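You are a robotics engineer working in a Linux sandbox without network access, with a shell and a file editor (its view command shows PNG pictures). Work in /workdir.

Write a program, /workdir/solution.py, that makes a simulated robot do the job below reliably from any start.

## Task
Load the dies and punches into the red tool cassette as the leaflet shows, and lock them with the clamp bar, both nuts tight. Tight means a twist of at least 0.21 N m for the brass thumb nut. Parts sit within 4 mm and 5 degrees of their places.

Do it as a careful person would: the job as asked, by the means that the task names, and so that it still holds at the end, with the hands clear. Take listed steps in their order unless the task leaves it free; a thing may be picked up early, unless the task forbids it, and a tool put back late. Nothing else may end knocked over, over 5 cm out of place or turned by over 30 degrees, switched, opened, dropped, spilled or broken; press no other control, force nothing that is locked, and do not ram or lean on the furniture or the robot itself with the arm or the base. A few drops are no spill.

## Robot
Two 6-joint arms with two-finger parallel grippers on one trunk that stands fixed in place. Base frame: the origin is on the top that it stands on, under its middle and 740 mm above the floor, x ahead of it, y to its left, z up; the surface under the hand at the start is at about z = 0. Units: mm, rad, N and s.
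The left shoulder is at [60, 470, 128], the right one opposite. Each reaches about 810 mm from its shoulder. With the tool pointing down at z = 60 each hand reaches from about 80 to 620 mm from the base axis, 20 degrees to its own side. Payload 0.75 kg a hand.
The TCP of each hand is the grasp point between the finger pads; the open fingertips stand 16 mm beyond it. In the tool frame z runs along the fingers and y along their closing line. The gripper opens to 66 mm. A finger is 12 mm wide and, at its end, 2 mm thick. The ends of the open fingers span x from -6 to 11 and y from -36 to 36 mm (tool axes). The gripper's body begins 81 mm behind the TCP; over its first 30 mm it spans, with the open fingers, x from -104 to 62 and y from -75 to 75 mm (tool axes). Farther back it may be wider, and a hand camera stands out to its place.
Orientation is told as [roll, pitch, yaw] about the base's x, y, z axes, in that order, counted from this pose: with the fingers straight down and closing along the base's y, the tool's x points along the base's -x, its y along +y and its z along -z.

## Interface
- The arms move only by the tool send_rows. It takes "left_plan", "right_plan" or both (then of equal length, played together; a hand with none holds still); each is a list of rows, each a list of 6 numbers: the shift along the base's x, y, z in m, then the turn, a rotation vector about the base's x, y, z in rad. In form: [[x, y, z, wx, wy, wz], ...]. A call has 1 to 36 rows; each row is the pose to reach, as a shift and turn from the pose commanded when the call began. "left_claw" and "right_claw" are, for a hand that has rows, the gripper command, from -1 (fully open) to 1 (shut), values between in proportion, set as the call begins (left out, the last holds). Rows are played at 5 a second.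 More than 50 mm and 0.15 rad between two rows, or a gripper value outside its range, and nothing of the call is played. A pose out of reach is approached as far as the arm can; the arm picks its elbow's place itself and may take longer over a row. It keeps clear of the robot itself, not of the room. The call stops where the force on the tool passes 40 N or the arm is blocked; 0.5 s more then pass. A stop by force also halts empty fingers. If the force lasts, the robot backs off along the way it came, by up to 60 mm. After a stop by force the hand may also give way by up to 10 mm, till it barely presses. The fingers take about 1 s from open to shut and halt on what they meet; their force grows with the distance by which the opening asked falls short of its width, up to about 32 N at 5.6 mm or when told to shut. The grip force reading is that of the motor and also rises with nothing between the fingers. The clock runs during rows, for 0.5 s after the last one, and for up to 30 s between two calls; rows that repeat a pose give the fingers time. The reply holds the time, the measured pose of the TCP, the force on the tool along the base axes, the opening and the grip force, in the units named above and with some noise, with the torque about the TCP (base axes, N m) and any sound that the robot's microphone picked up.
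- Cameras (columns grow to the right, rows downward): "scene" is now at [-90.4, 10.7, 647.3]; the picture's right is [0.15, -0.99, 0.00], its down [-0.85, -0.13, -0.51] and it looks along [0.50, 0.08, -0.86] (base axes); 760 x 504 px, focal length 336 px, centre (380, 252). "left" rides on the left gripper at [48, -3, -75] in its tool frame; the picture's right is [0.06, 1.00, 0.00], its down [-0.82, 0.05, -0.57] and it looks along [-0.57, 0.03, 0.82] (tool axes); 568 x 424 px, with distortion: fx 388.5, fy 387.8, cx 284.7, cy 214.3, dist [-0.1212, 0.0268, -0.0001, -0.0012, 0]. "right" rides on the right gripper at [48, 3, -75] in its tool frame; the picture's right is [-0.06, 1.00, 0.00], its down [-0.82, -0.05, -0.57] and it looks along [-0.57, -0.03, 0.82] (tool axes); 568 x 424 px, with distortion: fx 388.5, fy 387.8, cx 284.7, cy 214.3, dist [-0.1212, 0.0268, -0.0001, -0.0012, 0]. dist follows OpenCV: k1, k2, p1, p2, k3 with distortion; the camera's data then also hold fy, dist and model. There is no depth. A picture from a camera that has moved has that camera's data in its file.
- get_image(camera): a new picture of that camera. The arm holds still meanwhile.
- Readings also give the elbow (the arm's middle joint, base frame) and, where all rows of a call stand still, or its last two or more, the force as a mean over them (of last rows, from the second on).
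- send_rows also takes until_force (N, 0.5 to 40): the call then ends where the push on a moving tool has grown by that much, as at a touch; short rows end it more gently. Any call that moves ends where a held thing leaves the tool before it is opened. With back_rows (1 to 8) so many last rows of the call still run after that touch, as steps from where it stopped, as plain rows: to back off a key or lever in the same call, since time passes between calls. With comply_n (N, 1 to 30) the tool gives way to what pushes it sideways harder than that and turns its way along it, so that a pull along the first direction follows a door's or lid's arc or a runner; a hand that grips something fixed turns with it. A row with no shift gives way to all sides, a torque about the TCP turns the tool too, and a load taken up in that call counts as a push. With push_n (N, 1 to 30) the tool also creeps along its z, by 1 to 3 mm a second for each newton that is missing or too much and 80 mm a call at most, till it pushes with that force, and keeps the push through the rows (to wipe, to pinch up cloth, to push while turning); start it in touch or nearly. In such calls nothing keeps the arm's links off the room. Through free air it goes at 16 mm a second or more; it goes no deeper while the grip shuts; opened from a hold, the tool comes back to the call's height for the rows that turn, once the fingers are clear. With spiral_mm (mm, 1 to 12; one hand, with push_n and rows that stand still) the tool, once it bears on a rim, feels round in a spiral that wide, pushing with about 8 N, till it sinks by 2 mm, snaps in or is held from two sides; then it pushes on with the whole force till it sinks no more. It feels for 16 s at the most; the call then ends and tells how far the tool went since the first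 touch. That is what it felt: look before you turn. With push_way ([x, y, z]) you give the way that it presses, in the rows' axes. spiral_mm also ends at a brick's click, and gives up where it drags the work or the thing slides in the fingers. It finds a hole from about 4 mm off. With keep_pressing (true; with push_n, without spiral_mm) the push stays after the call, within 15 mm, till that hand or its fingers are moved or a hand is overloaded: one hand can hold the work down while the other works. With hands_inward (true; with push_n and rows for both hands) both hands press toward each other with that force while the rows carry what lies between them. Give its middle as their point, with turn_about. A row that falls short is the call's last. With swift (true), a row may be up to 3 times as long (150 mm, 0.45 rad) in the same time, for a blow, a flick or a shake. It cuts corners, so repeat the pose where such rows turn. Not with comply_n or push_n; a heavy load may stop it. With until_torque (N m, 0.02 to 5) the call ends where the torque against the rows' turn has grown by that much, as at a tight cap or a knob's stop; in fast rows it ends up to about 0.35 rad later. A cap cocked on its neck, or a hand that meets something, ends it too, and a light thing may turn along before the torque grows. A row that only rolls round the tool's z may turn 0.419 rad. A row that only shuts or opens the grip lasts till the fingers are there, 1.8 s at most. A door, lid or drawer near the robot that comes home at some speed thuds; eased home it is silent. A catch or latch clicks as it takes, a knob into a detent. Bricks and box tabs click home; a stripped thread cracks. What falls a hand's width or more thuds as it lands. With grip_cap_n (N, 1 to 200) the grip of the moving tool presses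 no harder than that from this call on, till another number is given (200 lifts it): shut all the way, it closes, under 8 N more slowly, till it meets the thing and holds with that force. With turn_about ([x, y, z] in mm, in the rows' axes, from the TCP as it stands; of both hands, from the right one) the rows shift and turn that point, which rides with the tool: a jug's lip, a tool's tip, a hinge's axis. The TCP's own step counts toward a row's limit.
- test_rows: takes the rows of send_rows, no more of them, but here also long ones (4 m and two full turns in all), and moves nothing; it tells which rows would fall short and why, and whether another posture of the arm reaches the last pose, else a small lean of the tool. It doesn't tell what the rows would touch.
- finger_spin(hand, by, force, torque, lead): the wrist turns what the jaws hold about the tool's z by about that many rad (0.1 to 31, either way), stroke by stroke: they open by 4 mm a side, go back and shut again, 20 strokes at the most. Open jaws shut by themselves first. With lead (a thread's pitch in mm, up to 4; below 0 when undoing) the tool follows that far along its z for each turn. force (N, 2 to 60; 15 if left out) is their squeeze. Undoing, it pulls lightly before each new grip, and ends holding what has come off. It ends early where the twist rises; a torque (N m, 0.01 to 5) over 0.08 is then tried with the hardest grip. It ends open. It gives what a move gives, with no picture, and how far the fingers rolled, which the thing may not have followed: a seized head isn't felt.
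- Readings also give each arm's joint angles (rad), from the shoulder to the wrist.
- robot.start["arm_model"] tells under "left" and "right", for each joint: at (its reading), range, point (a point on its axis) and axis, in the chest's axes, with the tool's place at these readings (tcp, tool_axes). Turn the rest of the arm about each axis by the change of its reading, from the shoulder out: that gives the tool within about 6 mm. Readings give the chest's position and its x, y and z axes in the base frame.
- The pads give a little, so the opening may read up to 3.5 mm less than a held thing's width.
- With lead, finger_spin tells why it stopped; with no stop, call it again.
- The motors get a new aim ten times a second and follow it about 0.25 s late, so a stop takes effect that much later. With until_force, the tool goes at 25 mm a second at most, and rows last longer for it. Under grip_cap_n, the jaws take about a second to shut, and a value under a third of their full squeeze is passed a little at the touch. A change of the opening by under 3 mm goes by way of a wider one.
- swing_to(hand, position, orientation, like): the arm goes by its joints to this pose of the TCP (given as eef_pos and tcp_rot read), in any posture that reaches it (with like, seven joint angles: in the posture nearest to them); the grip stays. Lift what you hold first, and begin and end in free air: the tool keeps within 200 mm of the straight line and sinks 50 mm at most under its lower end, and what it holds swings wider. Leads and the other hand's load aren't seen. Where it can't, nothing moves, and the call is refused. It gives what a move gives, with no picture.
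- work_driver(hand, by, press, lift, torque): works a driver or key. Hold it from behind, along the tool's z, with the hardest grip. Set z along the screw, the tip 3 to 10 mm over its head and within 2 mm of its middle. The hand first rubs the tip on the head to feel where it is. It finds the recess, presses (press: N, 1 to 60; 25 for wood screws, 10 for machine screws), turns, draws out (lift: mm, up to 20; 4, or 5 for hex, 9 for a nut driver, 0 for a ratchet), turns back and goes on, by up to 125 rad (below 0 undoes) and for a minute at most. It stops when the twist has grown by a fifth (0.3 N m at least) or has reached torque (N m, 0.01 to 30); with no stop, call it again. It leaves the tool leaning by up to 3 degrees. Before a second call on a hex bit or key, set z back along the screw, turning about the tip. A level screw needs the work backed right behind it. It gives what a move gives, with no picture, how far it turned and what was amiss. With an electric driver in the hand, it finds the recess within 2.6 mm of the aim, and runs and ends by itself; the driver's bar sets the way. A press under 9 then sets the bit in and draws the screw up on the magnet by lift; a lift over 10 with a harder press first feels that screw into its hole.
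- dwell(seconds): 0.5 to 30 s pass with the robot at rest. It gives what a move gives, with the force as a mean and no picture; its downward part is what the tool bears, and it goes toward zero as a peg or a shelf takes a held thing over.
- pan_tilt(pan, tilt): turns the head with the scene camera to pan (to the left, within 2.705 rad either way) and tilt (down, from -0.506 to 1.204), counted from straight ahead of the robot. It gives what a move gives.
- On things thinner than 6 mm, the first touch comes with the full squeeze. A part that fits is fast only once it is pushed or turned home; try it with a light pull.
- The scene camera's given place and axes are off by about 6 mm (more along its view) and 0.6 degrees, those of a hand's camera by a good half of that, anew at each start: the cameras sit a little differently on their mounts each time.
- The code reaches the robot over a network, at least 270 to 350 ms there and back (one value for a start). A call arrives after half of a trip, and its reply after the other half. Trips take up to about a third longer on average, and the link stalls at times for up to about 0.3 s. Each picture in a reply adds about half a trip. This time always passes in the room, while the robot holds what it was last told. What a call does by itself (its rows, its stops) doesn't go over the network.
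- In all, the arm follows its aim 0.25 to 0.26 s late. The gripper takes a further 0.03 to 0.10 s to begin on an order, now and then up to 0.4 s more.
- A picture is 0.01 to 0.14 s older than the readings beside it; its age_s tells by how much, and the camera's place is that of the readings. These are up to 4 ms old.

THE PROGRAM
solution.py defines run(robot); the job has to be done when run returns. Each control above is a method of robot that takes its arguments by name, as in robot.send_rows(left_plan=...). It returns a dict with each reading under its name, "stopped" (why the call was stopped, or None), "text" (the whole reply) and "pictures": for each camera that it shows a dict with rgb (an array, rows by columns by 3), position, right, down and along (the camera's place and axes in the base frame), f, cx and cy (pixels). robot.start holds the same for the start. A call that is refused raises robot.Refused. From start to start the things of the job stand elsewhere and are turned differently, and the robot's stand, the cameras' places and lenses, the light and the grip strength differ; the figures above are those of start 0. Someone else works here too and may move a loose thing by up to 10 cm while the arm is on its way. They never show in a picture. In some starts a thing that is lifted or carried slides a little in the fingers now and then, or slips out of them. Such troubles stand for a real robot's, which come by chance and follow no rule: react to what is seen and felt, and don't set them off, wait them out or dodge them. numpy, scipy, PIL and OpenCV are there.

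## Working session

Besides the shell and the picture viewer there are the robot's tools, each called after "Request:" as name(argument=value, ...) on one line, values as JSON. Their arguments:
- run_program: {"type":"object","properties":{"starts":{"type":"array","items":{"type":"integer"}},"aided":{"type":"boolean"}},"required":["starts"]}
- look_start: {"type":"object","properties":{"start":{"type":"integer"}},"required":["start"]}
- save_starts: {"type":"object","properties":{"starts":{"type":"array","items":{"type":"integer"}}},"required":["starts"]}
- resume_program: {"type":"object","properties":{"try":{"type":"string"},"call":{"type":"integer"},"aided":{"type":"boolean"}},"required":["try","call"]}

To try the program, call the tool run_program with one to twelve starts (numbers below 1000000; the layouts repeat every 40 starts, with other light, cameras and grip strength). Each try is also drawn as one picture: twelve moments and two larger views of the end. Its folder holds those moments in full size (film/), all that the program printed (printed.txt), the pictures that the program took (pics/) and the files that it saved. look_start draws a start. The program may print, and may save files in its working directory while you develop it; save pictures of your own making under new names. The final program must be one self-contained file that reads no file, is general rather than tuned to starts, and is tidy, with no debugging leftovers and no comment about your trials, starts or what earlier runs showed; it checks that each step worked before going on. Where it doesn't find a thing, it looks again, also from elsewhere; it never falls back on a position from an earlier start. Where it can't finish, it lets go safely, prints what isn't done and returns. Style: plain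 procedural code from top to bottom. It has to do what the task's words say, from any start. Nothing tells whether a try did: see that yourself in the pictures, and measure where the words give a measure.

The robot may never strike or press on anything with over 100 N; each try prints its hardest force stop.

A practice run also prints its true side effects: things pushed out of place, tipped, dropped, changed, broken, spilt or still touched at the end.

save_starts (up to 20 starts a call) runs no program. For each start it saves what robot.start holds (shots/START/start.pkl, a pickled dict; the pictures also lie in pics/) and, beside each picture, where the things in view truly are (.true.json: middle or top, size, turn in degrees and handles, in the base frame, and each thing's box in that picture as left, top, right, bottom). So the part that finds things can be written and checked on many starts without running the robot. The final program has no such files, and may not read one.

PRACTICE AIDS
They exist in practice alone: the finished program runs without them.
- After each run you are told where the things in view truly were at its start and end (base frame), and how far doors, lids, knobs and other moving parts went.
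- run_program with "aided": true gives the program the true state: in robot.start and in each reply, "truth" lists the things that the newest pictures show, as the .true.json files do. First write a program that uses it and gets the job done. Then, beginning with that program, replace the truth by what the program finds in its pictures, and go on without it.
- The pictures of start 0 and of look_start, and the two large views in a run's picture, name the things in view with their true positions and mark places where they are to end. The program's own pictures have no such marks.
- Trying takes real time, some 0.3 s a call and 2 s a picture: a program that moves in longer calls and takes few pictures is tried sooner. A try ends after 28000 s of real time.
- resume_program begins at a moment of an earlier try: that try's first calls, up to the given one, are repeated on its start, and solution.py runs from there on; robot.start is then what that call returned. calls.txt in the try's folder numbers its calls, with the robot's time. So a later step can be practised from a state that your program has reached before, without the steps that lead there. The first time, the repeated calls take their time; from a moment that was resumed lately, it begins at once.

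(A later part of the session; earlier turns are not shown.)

```bash
cd /workdir; cat build.sh; wc -l src/*.py main.py devrun.py rec.py; cat solution.py; ls
```

```text
#!/bin/bash
cd /workdir; cat src/s[0-9].py > main.py
   278 src/s1.py
   201 src/s2.py
   315 src/s3.py
   142 src/s4.py
   235 src/s5.py
   163 src/s6.py
   168 src/s7.py
   231 src/s8.py
   177 src/s9.py
  1910 main.py
    73 devrun.py
    63 rec.py
  3956 total
import sys; sys.path.insert(0,'/workdir')
import ctl0
def run(robot): ctl0.run(robot)
__pycache__
an1.py
an2.py
an3.py
an4.py
an5.py
an6.py
arm0.py
arm1.py
arm2.py
ba0.py
ba1.py
ba_1.pkl
ba_T.pkl
build.sh
crop.py
ctl0.py
dev2.py
devlib.py
devrun.py
dv.py
ed.py
fr0.py
fr1.py
fr2.pkl
fr2.py
fr3.py
fr4.py
geo.py
grip0.py
grip1.py
kin0.py
main.py
mkworlds.py
mont.py
old
pics
rec.py
replay_follow.py
runs
shots
show_truth.py
show_truth2.py
showlog.py
solution.py
src
start0
surv0.py
t1.py
t2.py
t3.py
t4.py
t5.py
t6.py
t7.py
tplan.py
v1.py
v2.py
v3.py
v4.py
v5.py
vis0.py
worlds.pk
```

```bash
cd /workdir; cat src/s1.py
```

```text
"""Loads the dies and punches into the red cassette as the leaflet shows and locks them with the clamp bar.

Poses are 4 x 4 matrices in the base frame (mm, rad).  The program fits edge models of the things to its
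pictures, calibrates each arm and hand camera on the fixtures, plans every grasp against what it has seen,
and looks at the result of each step before it goes on.
"""
from contextlib import suppress
from itertools import product

import cv2
import numpy as np
from numpy.lib.stride_tricks import sliding_window_view
from scipy.spatial import ConvexHull
from scipy.spatial.transform import Rotation

X, Y, Z = 0, 1, 2


class Setback(Exception):
    """A step did not go as planned."""


# ---------------------------------------------------------------------------------------------- frames

def shift(x=0.0, y=0.0, z=0.0):
    T = np.zeros(np.broadcast(x, y, z).shape + (4, 4)) + np.eye(4)
    T[..., X, 3], T[..., Y, 3], T[..., Z, 3] = x, y, z
    return T


def turn(axis, angle):
    i, j = (axis + 1) % 3, (axis + 2) % 3
    T = np.zeros(np.shape(angle) + (4, 4)) + np.eye(4)
    T[..., i, i] = T[..., j, j] = np.cos(angle)
    T[..., j, i] = np.sin(angle)
    T[..., i, j] = -T[..., j, i]
    return T


def frame(R, p):
    T = np.eye(4)
    T[:3, :3], T[:3, 3] = R, p
    return T


def twist(x):
    """The pose given by a shift and a rotation vector."""
    return frame(cv2.Rodrigues(np.array(x[3:], float))[0], x[:3])


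def change(A, B):
    """Shift and rotation vector, along the outer axes, that lead from pose A to pose B."""
    return np.r_[B[:3, 3] - A[:3, 3], Rotation.from_matrix(B[:3, :3] @ A[:3, :3].T).as_rotvec()]


def changed(A, x):
    return frame(twist(x)[:3, :3] @ A[:3, :3], A[:3, 3] + x[:3])


def inv(T):
    return np.linalg.inv(T)


def put(T, points):
    return points @ np.swapaxes(T[..., :3, :3], -1, -2) + (T[..., None, :3, 3] if T.ndim > 2 else T[:3, 3])


def norm(v):
    return np.sqrt((np.asarray(v) ** 2).sum(-1))


def pointing(yaw, pitch):
    """Tool turn with the fingers down, or leaning by `pitch` toward the heading `yaw`."""
    return turn(Z, yaw) @ turn(Y, np.pi - pitch)


# ------------------------------------------------------------------------------------------------ arms

LOWEST = np.array([-2.9, -1.6, 0.5, -2.9, 0.3, -2.98])
HIGHEST = np.array([2.9, 1.17, 2.8, 2.9, 2.12, 2.98])
UPPER_ARM, UPPER_ARM_BEND = np.hypot(59.55, 300), np.arctan2(59.55, 300)
JOINT_AXES = [Z, Y, Y, Z, Y, Z]
WIDE = 66.0
STICKING, LEARNING = 0.001, 0.3


def shoulder_at(side):
    return shift(60, 470 * side, 128)


def camera_mount(side):
    return turn(Z, -0.0602 * side) @ shift(48.3, 0, -74.4) @ turn(Y, -0.613) @ turn(Z, -np.pi / 2)


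def new_arm(robot, name, side):
    """The state of one arm; `offsets`, `base` and `mount` are what the calibration corrects."""
    arm = dict(robot=robot, name=name, side=side, offsets=np.zeros(6), base=shoulder_at(side),
               mount=camera_mount(side), way=np.zeros(6), extra=np.zeros(6), held=None)
    take_readings(arm, robot.start)
    arm['sent'] = arm['read']
    return arm


def joint_frames(base, q):
    a = np.moveaxis(q, -1, 0)
    waist = base @ turn(Z, a[0])
    shoulder = waist @ turn(Y, a[1])
    elbow = shoulder @ shift(59.55, 0, 300) @ turn(Y, a[2])
    roll = elbow @ shift(z=300) @ turn(Z, a[3])
    wrist = roll @ turn(Y, a[4])
    return waist, shoulder, elbow, roll, wrist, wrist @ turn(Z, a[5]) @ shift(z=200)


def tool_at(arm, q):
    return joint_frames(arm['base'], q)[-1]


def joints_for(base, T):
    """Joint angles (elbow up) for tool poses; NaN where the arm is too short."""
    T = inv(base) @ T
    x, y, z = np.moveaxis(T[..., :3, 3] - 200 * T[..., :3, Z], -1, 0)
    with np.errstate(invalid='ignore'):
        bend = np.arccos((x * x + y * y + z * z - UPPER_ARM ** 2 - 300 ** 2) / (600 * UPPER_ARM))
    waist, elbow = np.arctan2(y, x), bend + UPPER_ARM_BEND
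    shoulder = (np.arctan2(np.hypot(x, y), z) - UPPER_ARM_BEND
                - np.arctan2(300 * np.sin(bend), UPPER_ARM + 300 * np.cos(bend)))
    W = turn(Y, -shoulder - elbow) @ turn(Z, -waist) @ T
    return np.stack([waist, shoulder, elbow, np.arctan2(W[..., 1, 2], W[..., 0, 2]),
                     np.arccos(np.clip(W[..., 2, 2], -1, 1)), np.arctan2(W[..., 2, 1], -W[..., 2, 0])], -1)


def payload(arm):
    return arm['held']['shape']['mass'] if arm['held'] else 0


def joint_margin(arm, q):
    """The angle left to the nearest limit, to the hand folding back on the forearm, or to an elbow so straight
    that its friction reads as a push on the tool."""
    read = q - arm['offsets']
    folding = np.maximum(1.8 - q[..., 4], 2.2 - np.abs(q[..., 5]))
    stretching = q[..., 2] - 0.8 - 0.35 * payload(arm)
    limits = np.minimum(read - LOWEST, HIGHEST - read).min(-1)
    return np.nan_to_num(np.minimum(limits, np.minimum(folding, stretching)), nan=-1)


def take_readings(arm, reply):
    name = arm['name']
    T = frame(Rotation.from_euler('xyz', reply[name + '_tcp_rot']).as_matrix(), reply[name + '_eef_pos'])
    arm['read'] = joints_for(shoulder_at(arm['side']), T @ pointing(0, 0))
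    arm['opening'], arm['twist'] = reply[name + '_opening'], reply[name + '_ft_torque'][Z]


def posture(arm):
    return arm['read'] + arm['offsets']


def tool(arm):
    return tool_at(arm, posture(arm))


def lag(arm, q):
    """By how much each joint sags behind its command, and by how much friction holds it back."""
    frames = joint_frames(arm['base'], q)

    def moment(mass, place, joints):
        return mass / 1000 * np.array([np.cross(place - F[:3, 3], [0, 0, -1]) @ F[:3, axis] * (j < joints)
                                       for j, (F, axis) in enumerate(zip(frames, JOINT_AXES))])

    own = (moment(0.8, put(frames[1], np.array([42., 0, 210])), 2)
           + moment(0.9, put(frames[2], np.array([0., 0, 150])), 3)
           + moment(0.9, put(frames[5], np.array([-10., 0, -125])), 5))
    load = moment(payload(arm), put(frames[5], np.array([0., 0, 20])), 5)
    sag = [0, 2.6, 6.3, 0, 0, 0] + own * [0, 24.7, 0, 127, 47, 0] + load * [0, 50, 31, 130, 58, 0]
    friction = [2.9, 8.6, 7.3, 2.1, 3.8, 2.6] + np.abs(own * 11.4 + load * 19) * [0, 1, 0, 0, 0, 0]
    return sag / 1000, friction / 1000


def send(arm, commands, **options):
    """Plays joint commands as rows; a stop or a row that falls short is a setback."""
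    name, steps = arm['name'], []
    for before, after in zip([arm['sent'], *commands], commands):
        way = change(tool_at(arm, before), tool_at(arm, after))
        largest_turn = 0.13 if np.abs(after - before)[:5].max() > 1e-7 else 0.35
        count = int(max(norm(way[:3]) / 44, norm(way[3:]) / largest_turn, np.abs(after - before).max() / 0.35)) + 1
        steps += list(np.linspace(before, after, count + 1)[1:])
    for part in np.array_split(np.array(steps), (len(steps) + 35) // 36):
        start = joint_frames(np.eye(4), arm['sent'])[-1]
        rows = [(change(start, T) / [1000, 1000, 1000, 1, 1, 1]).tolist() for T in joint_frames(np.eye(4), part)[-1]]
        reply = arm['robot'].send_rows(**{name + '_plan': rows}, **options)
        take_readings(arm, reply)
        arm['sent'] = arm['read'] if reply['stopped'] else part[-1]
        if reply['stopped']:
            raise Setback(reply['stopped'])
        if 'out of reach' in reply['text']:
            swing(arm, posture(arm))
            raise Setback('the %s arm fell short' % name)
    return reply


def follow(arm, path, learn=True):
    """Moves through joint angles.  The commands lead a moving joint by its friction and let the others stick.
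    In free air (`learn`) the error left over corrects the next commands."""
    commands, rest = [], posture(arm)
    for q in path:
        moving = np.abs(q - rest) > STICKING
        arm['way'] = np.where(moving, np.sign(q - rest), arm['way'])
        rest = np.clip(rest, q - STICKING, q + STICKING)
        sag, friction = lag(arm, q)
        lead = arm['way'] * np.where(moving, friction, (friction - 0.005).clip(0))
        commands.append(q - arm['offsets'] - sag + lead + arm['extra'])
    reply = send(arm, np.array(commands + commands[-1:]))
    if learn:
        error = np.where(moving, path[-1], rest) - posture(arm)
        arm['extra'] = np.clip(arm['extra'] + LEARNING * error.clip(-0.02, 0.02), -0.04, 0.04)
    return reply


def line(arm, start, goal, step):
    """Joint angles along the straight way between two tool poses, `step` mm apart at the most."""
    way = change(start, goal)
    count = int(max(norm(way[:3]) / step, norm(way[3:]) / 0.07)) + 1
    return joints_for(arm['base'], np.array([changed(start, way * (i + 1) / count) for i in range(count)]))


def passable(arm, path):
    """Whether a path has no jump in it, and comes no nearer to the joints' limits than it may or than it begins."""
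    margins = joint_margin(arm, path)
    return margins.min() > min(margins[0], 0) - 0.06 and np.abs(np.diff(path, axis=0)).max() < 0.4


def glide(arm, goal, step=10, learn=True):
    path = line(arm, tool(arm), goal, step)
    if not passable(arm, np.r_[[posture(arm)], path]):
        raise Setback('the %s arm cannot follow a straight way' % arm['name'])
    follow(arm, path, learn)


def miss(arm, goal):
    """How far the fingertips, or the foot of the held part, lie from where they would be at the goal."""
    return (tool(arm) - goal)[:3] @ (arm['held']['grip'][:, 3] if arm['held'] else [0, 0, 16, 1])


def settle(arm, goal, within=0.7):
    for _ in range(3):
        if norm(miss(arm, goal) * [1, 1, 0.5]) > within:
            glide(arm, goal)


def feel_along(arm, aims, way, learn=True):
    """Goes from aim to aim in the direction `way`; False as soon as something holds the tool back."""
    for aim in aims:
        extra = arm['extra']
        glide(arm, aim, 4.5, learn)
        if miss(arm, aim) @ way < -3:
            arm['extra'] = extra
            return False
    return True


def grip(arm, opening, force=200):
    """Sets the opening; at 0 the fingers shut on what lies between them."""
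    options = {arm['name'] + '_claw': float(np.clip(1 - opening / 33, -1, 1)), 'grip_cap_n': force}
    send(arm, arm['sent'][None], **options)


def swing(arm, q):
    """Goes to a posture with the robot's own planner, after which the commanded pose is known for sure."""
    read = q - arm['offsets'] - lag(arm, q)[0]
    T = joint_frames(shoulder_at(arm['side']), read)[-1]
    rot = Rotation.from_matrix((T @ inv(pointing(0, 0)))[:3, :3]).as_euler('xyz')
    like = np.insert(read * np.where(np.array(JOINT_AXES) == Z, -arm['side'], 1), 2, 0)
    reply = arm['robot'].swing_to(hand=arm['name'], position=T[:3, 3].tolist(), orientation=rot.tolist(),
                                  like=like.tolist())
    take_readings(arm, reply)
    arm['sent'] = arm['read'] if reply['stopped'] else read
    arm['extra'] = np.zeros(6)
```

```bash
cd /workdir; cat devrun.py rec.py
```

```text
"""dev wrapper: logs, snapshots, resume"""
import sys,os,time,pickle,traceback,resource
import numpy as np
import main,rec
from main import *
from dv import desc
def snapshot(w):
    d=rec.pack_world(w); d.update({k:w[k] for k in ('places','lost at')}); d['at']=w['at work'] and w['at work']['name']; return d
def restore(d,robot):
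    w=rec.unpack_world(d,robot); w.update({k:d[k] for k in ('places','lost at')}); w['random']=np.random.default_rng(0)
    w['at work']=next((a for a in w['arms'] if a['name']==d['at']),None); return w
def hook(R,out,snaps=None,views=None):
    def log(*a): print('%4d %5.0f'%(R.n,R.clock),*a,file=out,flush=True)
    def wrap(name,fn):
        keep=getattr(main,name); setattr(main,name,lambda *a,**k:fn(keep,*a,**k))
    def snap(tag,w):
        if snaps: pickle.dump((R.n,tag,snapshot(w)),snaps); snaps.flush()
    def truth(): return [(t['name'][:12],t['centre'],t['yaw'],t.get('tilt')) for t in (R.truth or [])]
    def look_over_(f,w):
        snap('look_over',w); n=[p['kind'] for p in w['parts']]; f(w); log('look_over: had',len(n),'now',len(w['parts']),'unknown',[centre_of(t)[:2] for t in w['unknown']]); snap('looked',w)
    def still(f,w,p,s):
        r=f(w,p,s)
        if not r: log('  gone?',desc(p))
        return r
    def recognise_(f,w,spot,vs):
        if views: pickle.dump((R.n,'recognise',snapshot(w),[rec.pack_view(v) for v in vs],spot),views); views.flush()
        t=time.process_time(); r=f(w,spot,vs); log('  spot',spot[:2],len(vs),r and desc(r),'cpu %.0f'%(time.process_time()-t)); return r
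    def hand_view_(f,w,arm):
        v=f(w,arm); who=sys._getframe(2).f_code.co_name
        if views and who in ('pick','look_in_hand','set_down','screw_down'): pickle.dump((R.n,who,snapshot(w),[rec.pack_view(v)],arm['name']),views); views.flush()
        return v
    def plan_(f,w,part,goal,var):
        t=time.process_time(); m=f(w,part,goal,var)
        log('PLAN',desc(part)[:62],m and '%s cost %.1f theta %.0f width %.1f open %.1f last %s -> %s'%(m['arm']['name'],m['cost'],np.degrees(np.arccos(-m['grasp'][2,2])),m['width'],m['opening'],m['last'],desc(new_thing(part['kind'],m['goal']))[13:]),'cpu %.0f'%(time.process_time()-t)); return m
    def fit_(f,thing,*a,**k):
        r=f(thing,*a,**k); who=sys._getframe(2).f_code.co_name
        if who in ('pick','set_down','screw_down'): log('  fit',who,desc(r),'moved',change(thing['T'],r['T'])*[1,1,1,57.3,57.3,57.3])
        return r
    def askew_(f,thing,*a):
        r=f(thing,*a)
        if r is not thing: log('  askew',desc(r))
        return r
    def inhand_(f,w,arm):
        g=arm['held']['grip']; t=time.process_time(); r=f(w,arm); P=shift(z=9); log('  in hand',r,'open',arm['opening'],'slid',change(P,arm['held']['grip']@inv(g)@P)*[1,1,1,57.3,57.3,57.3],'cpu %.0f'%(time.process_time()-t)); return r
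    def feel_(f,arm,aims,way,learn=True):
        ms=[]; keep=main.glide
        def g(a,aim,*r,**k): keep(a,aim,*r,**k); ms.append('%.1f,%.1f,%.1f'%tuple(miss(a,aim)))
        main.glide=g
        try: r=f(arm,aims,way,learn)
        finally: main.glide=keep
        log('  feel',r,' '.join(ms[-7:])); return r
    def lower_(f,arm,entry,goal,h):
        r=f(arm,entry,goal,h); log('  lower from %.0f'%h,r,'miss',miss(arm,goal@inv(arm['held']['grip'])),'rot',change(goal,tool(arm)@arm['held']['grip'])[3:]*57.3); return r
    def leave_(f,arm,stud):
        log('  nut: z %.1f spin %.2f lag %.0f twist %.2f open %.1f'%(tool(arm)[2,3],posture(arm)[5],1000*(arm['sent']-arm['read'])[5],arm['twist'],arm['opening']),[t for t in truth() if 'brass' in t[0] and t[1][2]>30]); f(arm,stud)
    def recover_(f,w): snap('recover',w); log('RECOVER',traceback.format_exc(limit=-1).strip().split('\n')[-1]); f(w)
    def send_(f,arm,c,**k):
        try: return f(arm,c,**k)
        except Setback as e: log('  STOP',e,sys._getframe(2).f_code.co_name,sys._getframe(3).f_code.co_name,tool(arm)[:3,3]); raise
    for n,fn in dict(look_over=look_over_,still_there=still,recognise=recognise_,hand_view=hand_view_,plan_move=plan_,fit=fit_,or_askew=askew_,look_in_hand=inhand_,feel_along=feel_,lower=lower_,leave_nut=leave_,recover=recover_,send=send_).items(): wrap(n,fn)
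    main.print=lambda *a:(log('PRINT',*a),print(R.n,*a)) 
    return log
def run(robot,resume=None):
    R=rec.Rec(robot); log=hook(R,open('trace.txt','w'),open('snaps.pk','wb'),open('views.pk','wb')); t0=time.time()
    try:
        if not resume: main.run(R)
        else:
            folder,call=resume; build_shapes(); R.n=call
            n,tag,d=[s for s in rec.load('/workdir/runs/%s/snaps.pk'%folder) if s[0]==call][0]; w=restore(d,R)
            if tag=='recover': main.recover(w)
            main.carry_out(w); main.report(w)
    except Exception: log(traceback.format_exc()); print(traceback.format_exc(limit=-2))
    print('calls %d clock %.0f cpu %.0f real %.0f MB %.0f'%(R.n,R.clock,time.process_time(),time.time()-t0,resource.getrusage(0).ru_maxrss/1e3))
"""dev: recording wrapper"""
import pickle,time,copy,numpy as np,cv2
def slim(o):
    if isinstance(o,dict):
        o=dict(o)
        if o.get('pictures'): o['pictures']={k:{a:(b if a!='rgb' else cv2.imencode('.png',b)[1]) for a,b in p.items()} for k,p in o['pictures'].items()}
    return o
def fat(o):
    o=dict(o)
    if o.get('pictures'): o['pictures']={k:{a:(b if a!='rgb' else cv2.imdecode(b,1)) for a,b in p.items()} for k,p in o['pictures'].items()}
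    return o
class Rec:
    def __init__(s,robot):
        s.robot=robot; s.start=robot.start; s.Refused=robot.Refused; s.f=open('log.pk','wb'); s.n=0; s.truth=robot.start.get('truth'); s.clock=0
        s.dump(('start',{},slim(robot.start)))
    def dump(s,x): pickle.dump(x,s.f); s.f.flush()
    def __getattr__(s,name):
        def call(**k):
            s.n+=1
            try: o=getattr(s.robot,name)(**k)
            except s.Refused as e: s.dump((name,k,{'refused':str(e)})); raise
            s.dump((name,k,slim(o))); s.truth=o.get('truth',s.truth); s.clock=o.get('clock',s.clock)
            return o
        return call
def load(f):
    out=[]
    with open(f,'rb') as h:
        while True:
            try: out.append(pickle.load(h))
            except Exception: return out
class Replay:
    class Refused(Exception): pass
    class End(BaseException): pass
    def __init__(s,L): s.L=L; s.n=0; s.start=fat(L[0][2]); s.truth=s.start.get('truth'); s.clock=0
    def __getattr__(s,name):
        def call(**k):
            s.n+=1
            if s.n>=len(s.L): raise s.End('end of log')
            n,kk,o=s.L[s.n]
            if n!=name: raise s.End('call %d is %s, not %s'%(s.n,n,name))
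            if 'refused' in o: raise s.Refused(o['refused'])
            s.truth=o.get('truth',s.truth); s.clock=o.get('clock',s.clock)
            return fat(o)
        return call
def pack_thing(t):
    d={k:v for k,v in t.items() if k!='shape'}
    if t.get('kind') in (None,'wall','block'): d['solids']=t['shape']['solids']
    return d
def pack_view(v):
    d={k:v[k] for k in ('f','c','T')}; d['image']=cv2.imencode('.png',v['image'])[1]; d['valid']=np.packbits(v['valid']); d['covers']=[pack_thing(t) for t in v['covers']]; return d
def unpack_thing(d):
    import main
    return dict(d,shape=main.hull_shape(d['solids']) if 'solids' in d else main.SHAPES[d['kind']])
def unpack_view(d):
    im=cv2.imdecode(d['image'],1)
    return dict(d,image=im,valid=np.unpackbits(d['valid'])[:im.shape[0]*im.shape[1]].reshape(im.shape[:2])>0,covers=[unpack_thing(t) for t in d['covers']])
def pack_world(w):
    d={k:[pack_thing(t) for t in w[k]] for k in ('room','plates','parts','unknown','lost')}; d.update({k:pack_thing(w[k]) for k in ('table',)}); d['scene error']=w['scene error']
    d['arms']=[{k:(v if k!='held' or v is None else pack_thing(v)) for k,v in a.items() if k!='robot'} for a in w['arms']]; return d
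def unpack_world(d,robot=None):
    if 'plates' not in d: d=dict(d,plates=[d['cassette']]+d['racks'],lost=[])
    w={k:[unpack_thing(t) for t in d[k]] for k in ('room','plates','parts','unknown','lost')}; w.update(table=unpack_thing(d['table']),cassette=w['plates'][0],ready=True,inspected=False); w['given up']=[]; w['scene error']=d['scene error']
    w['arms']=[dict(a,robot=robot,held=a['held'] and unpack_thing(a['held'])) for a in d['arms']]; w['robot']=robot; w['at work']=None; return w
```

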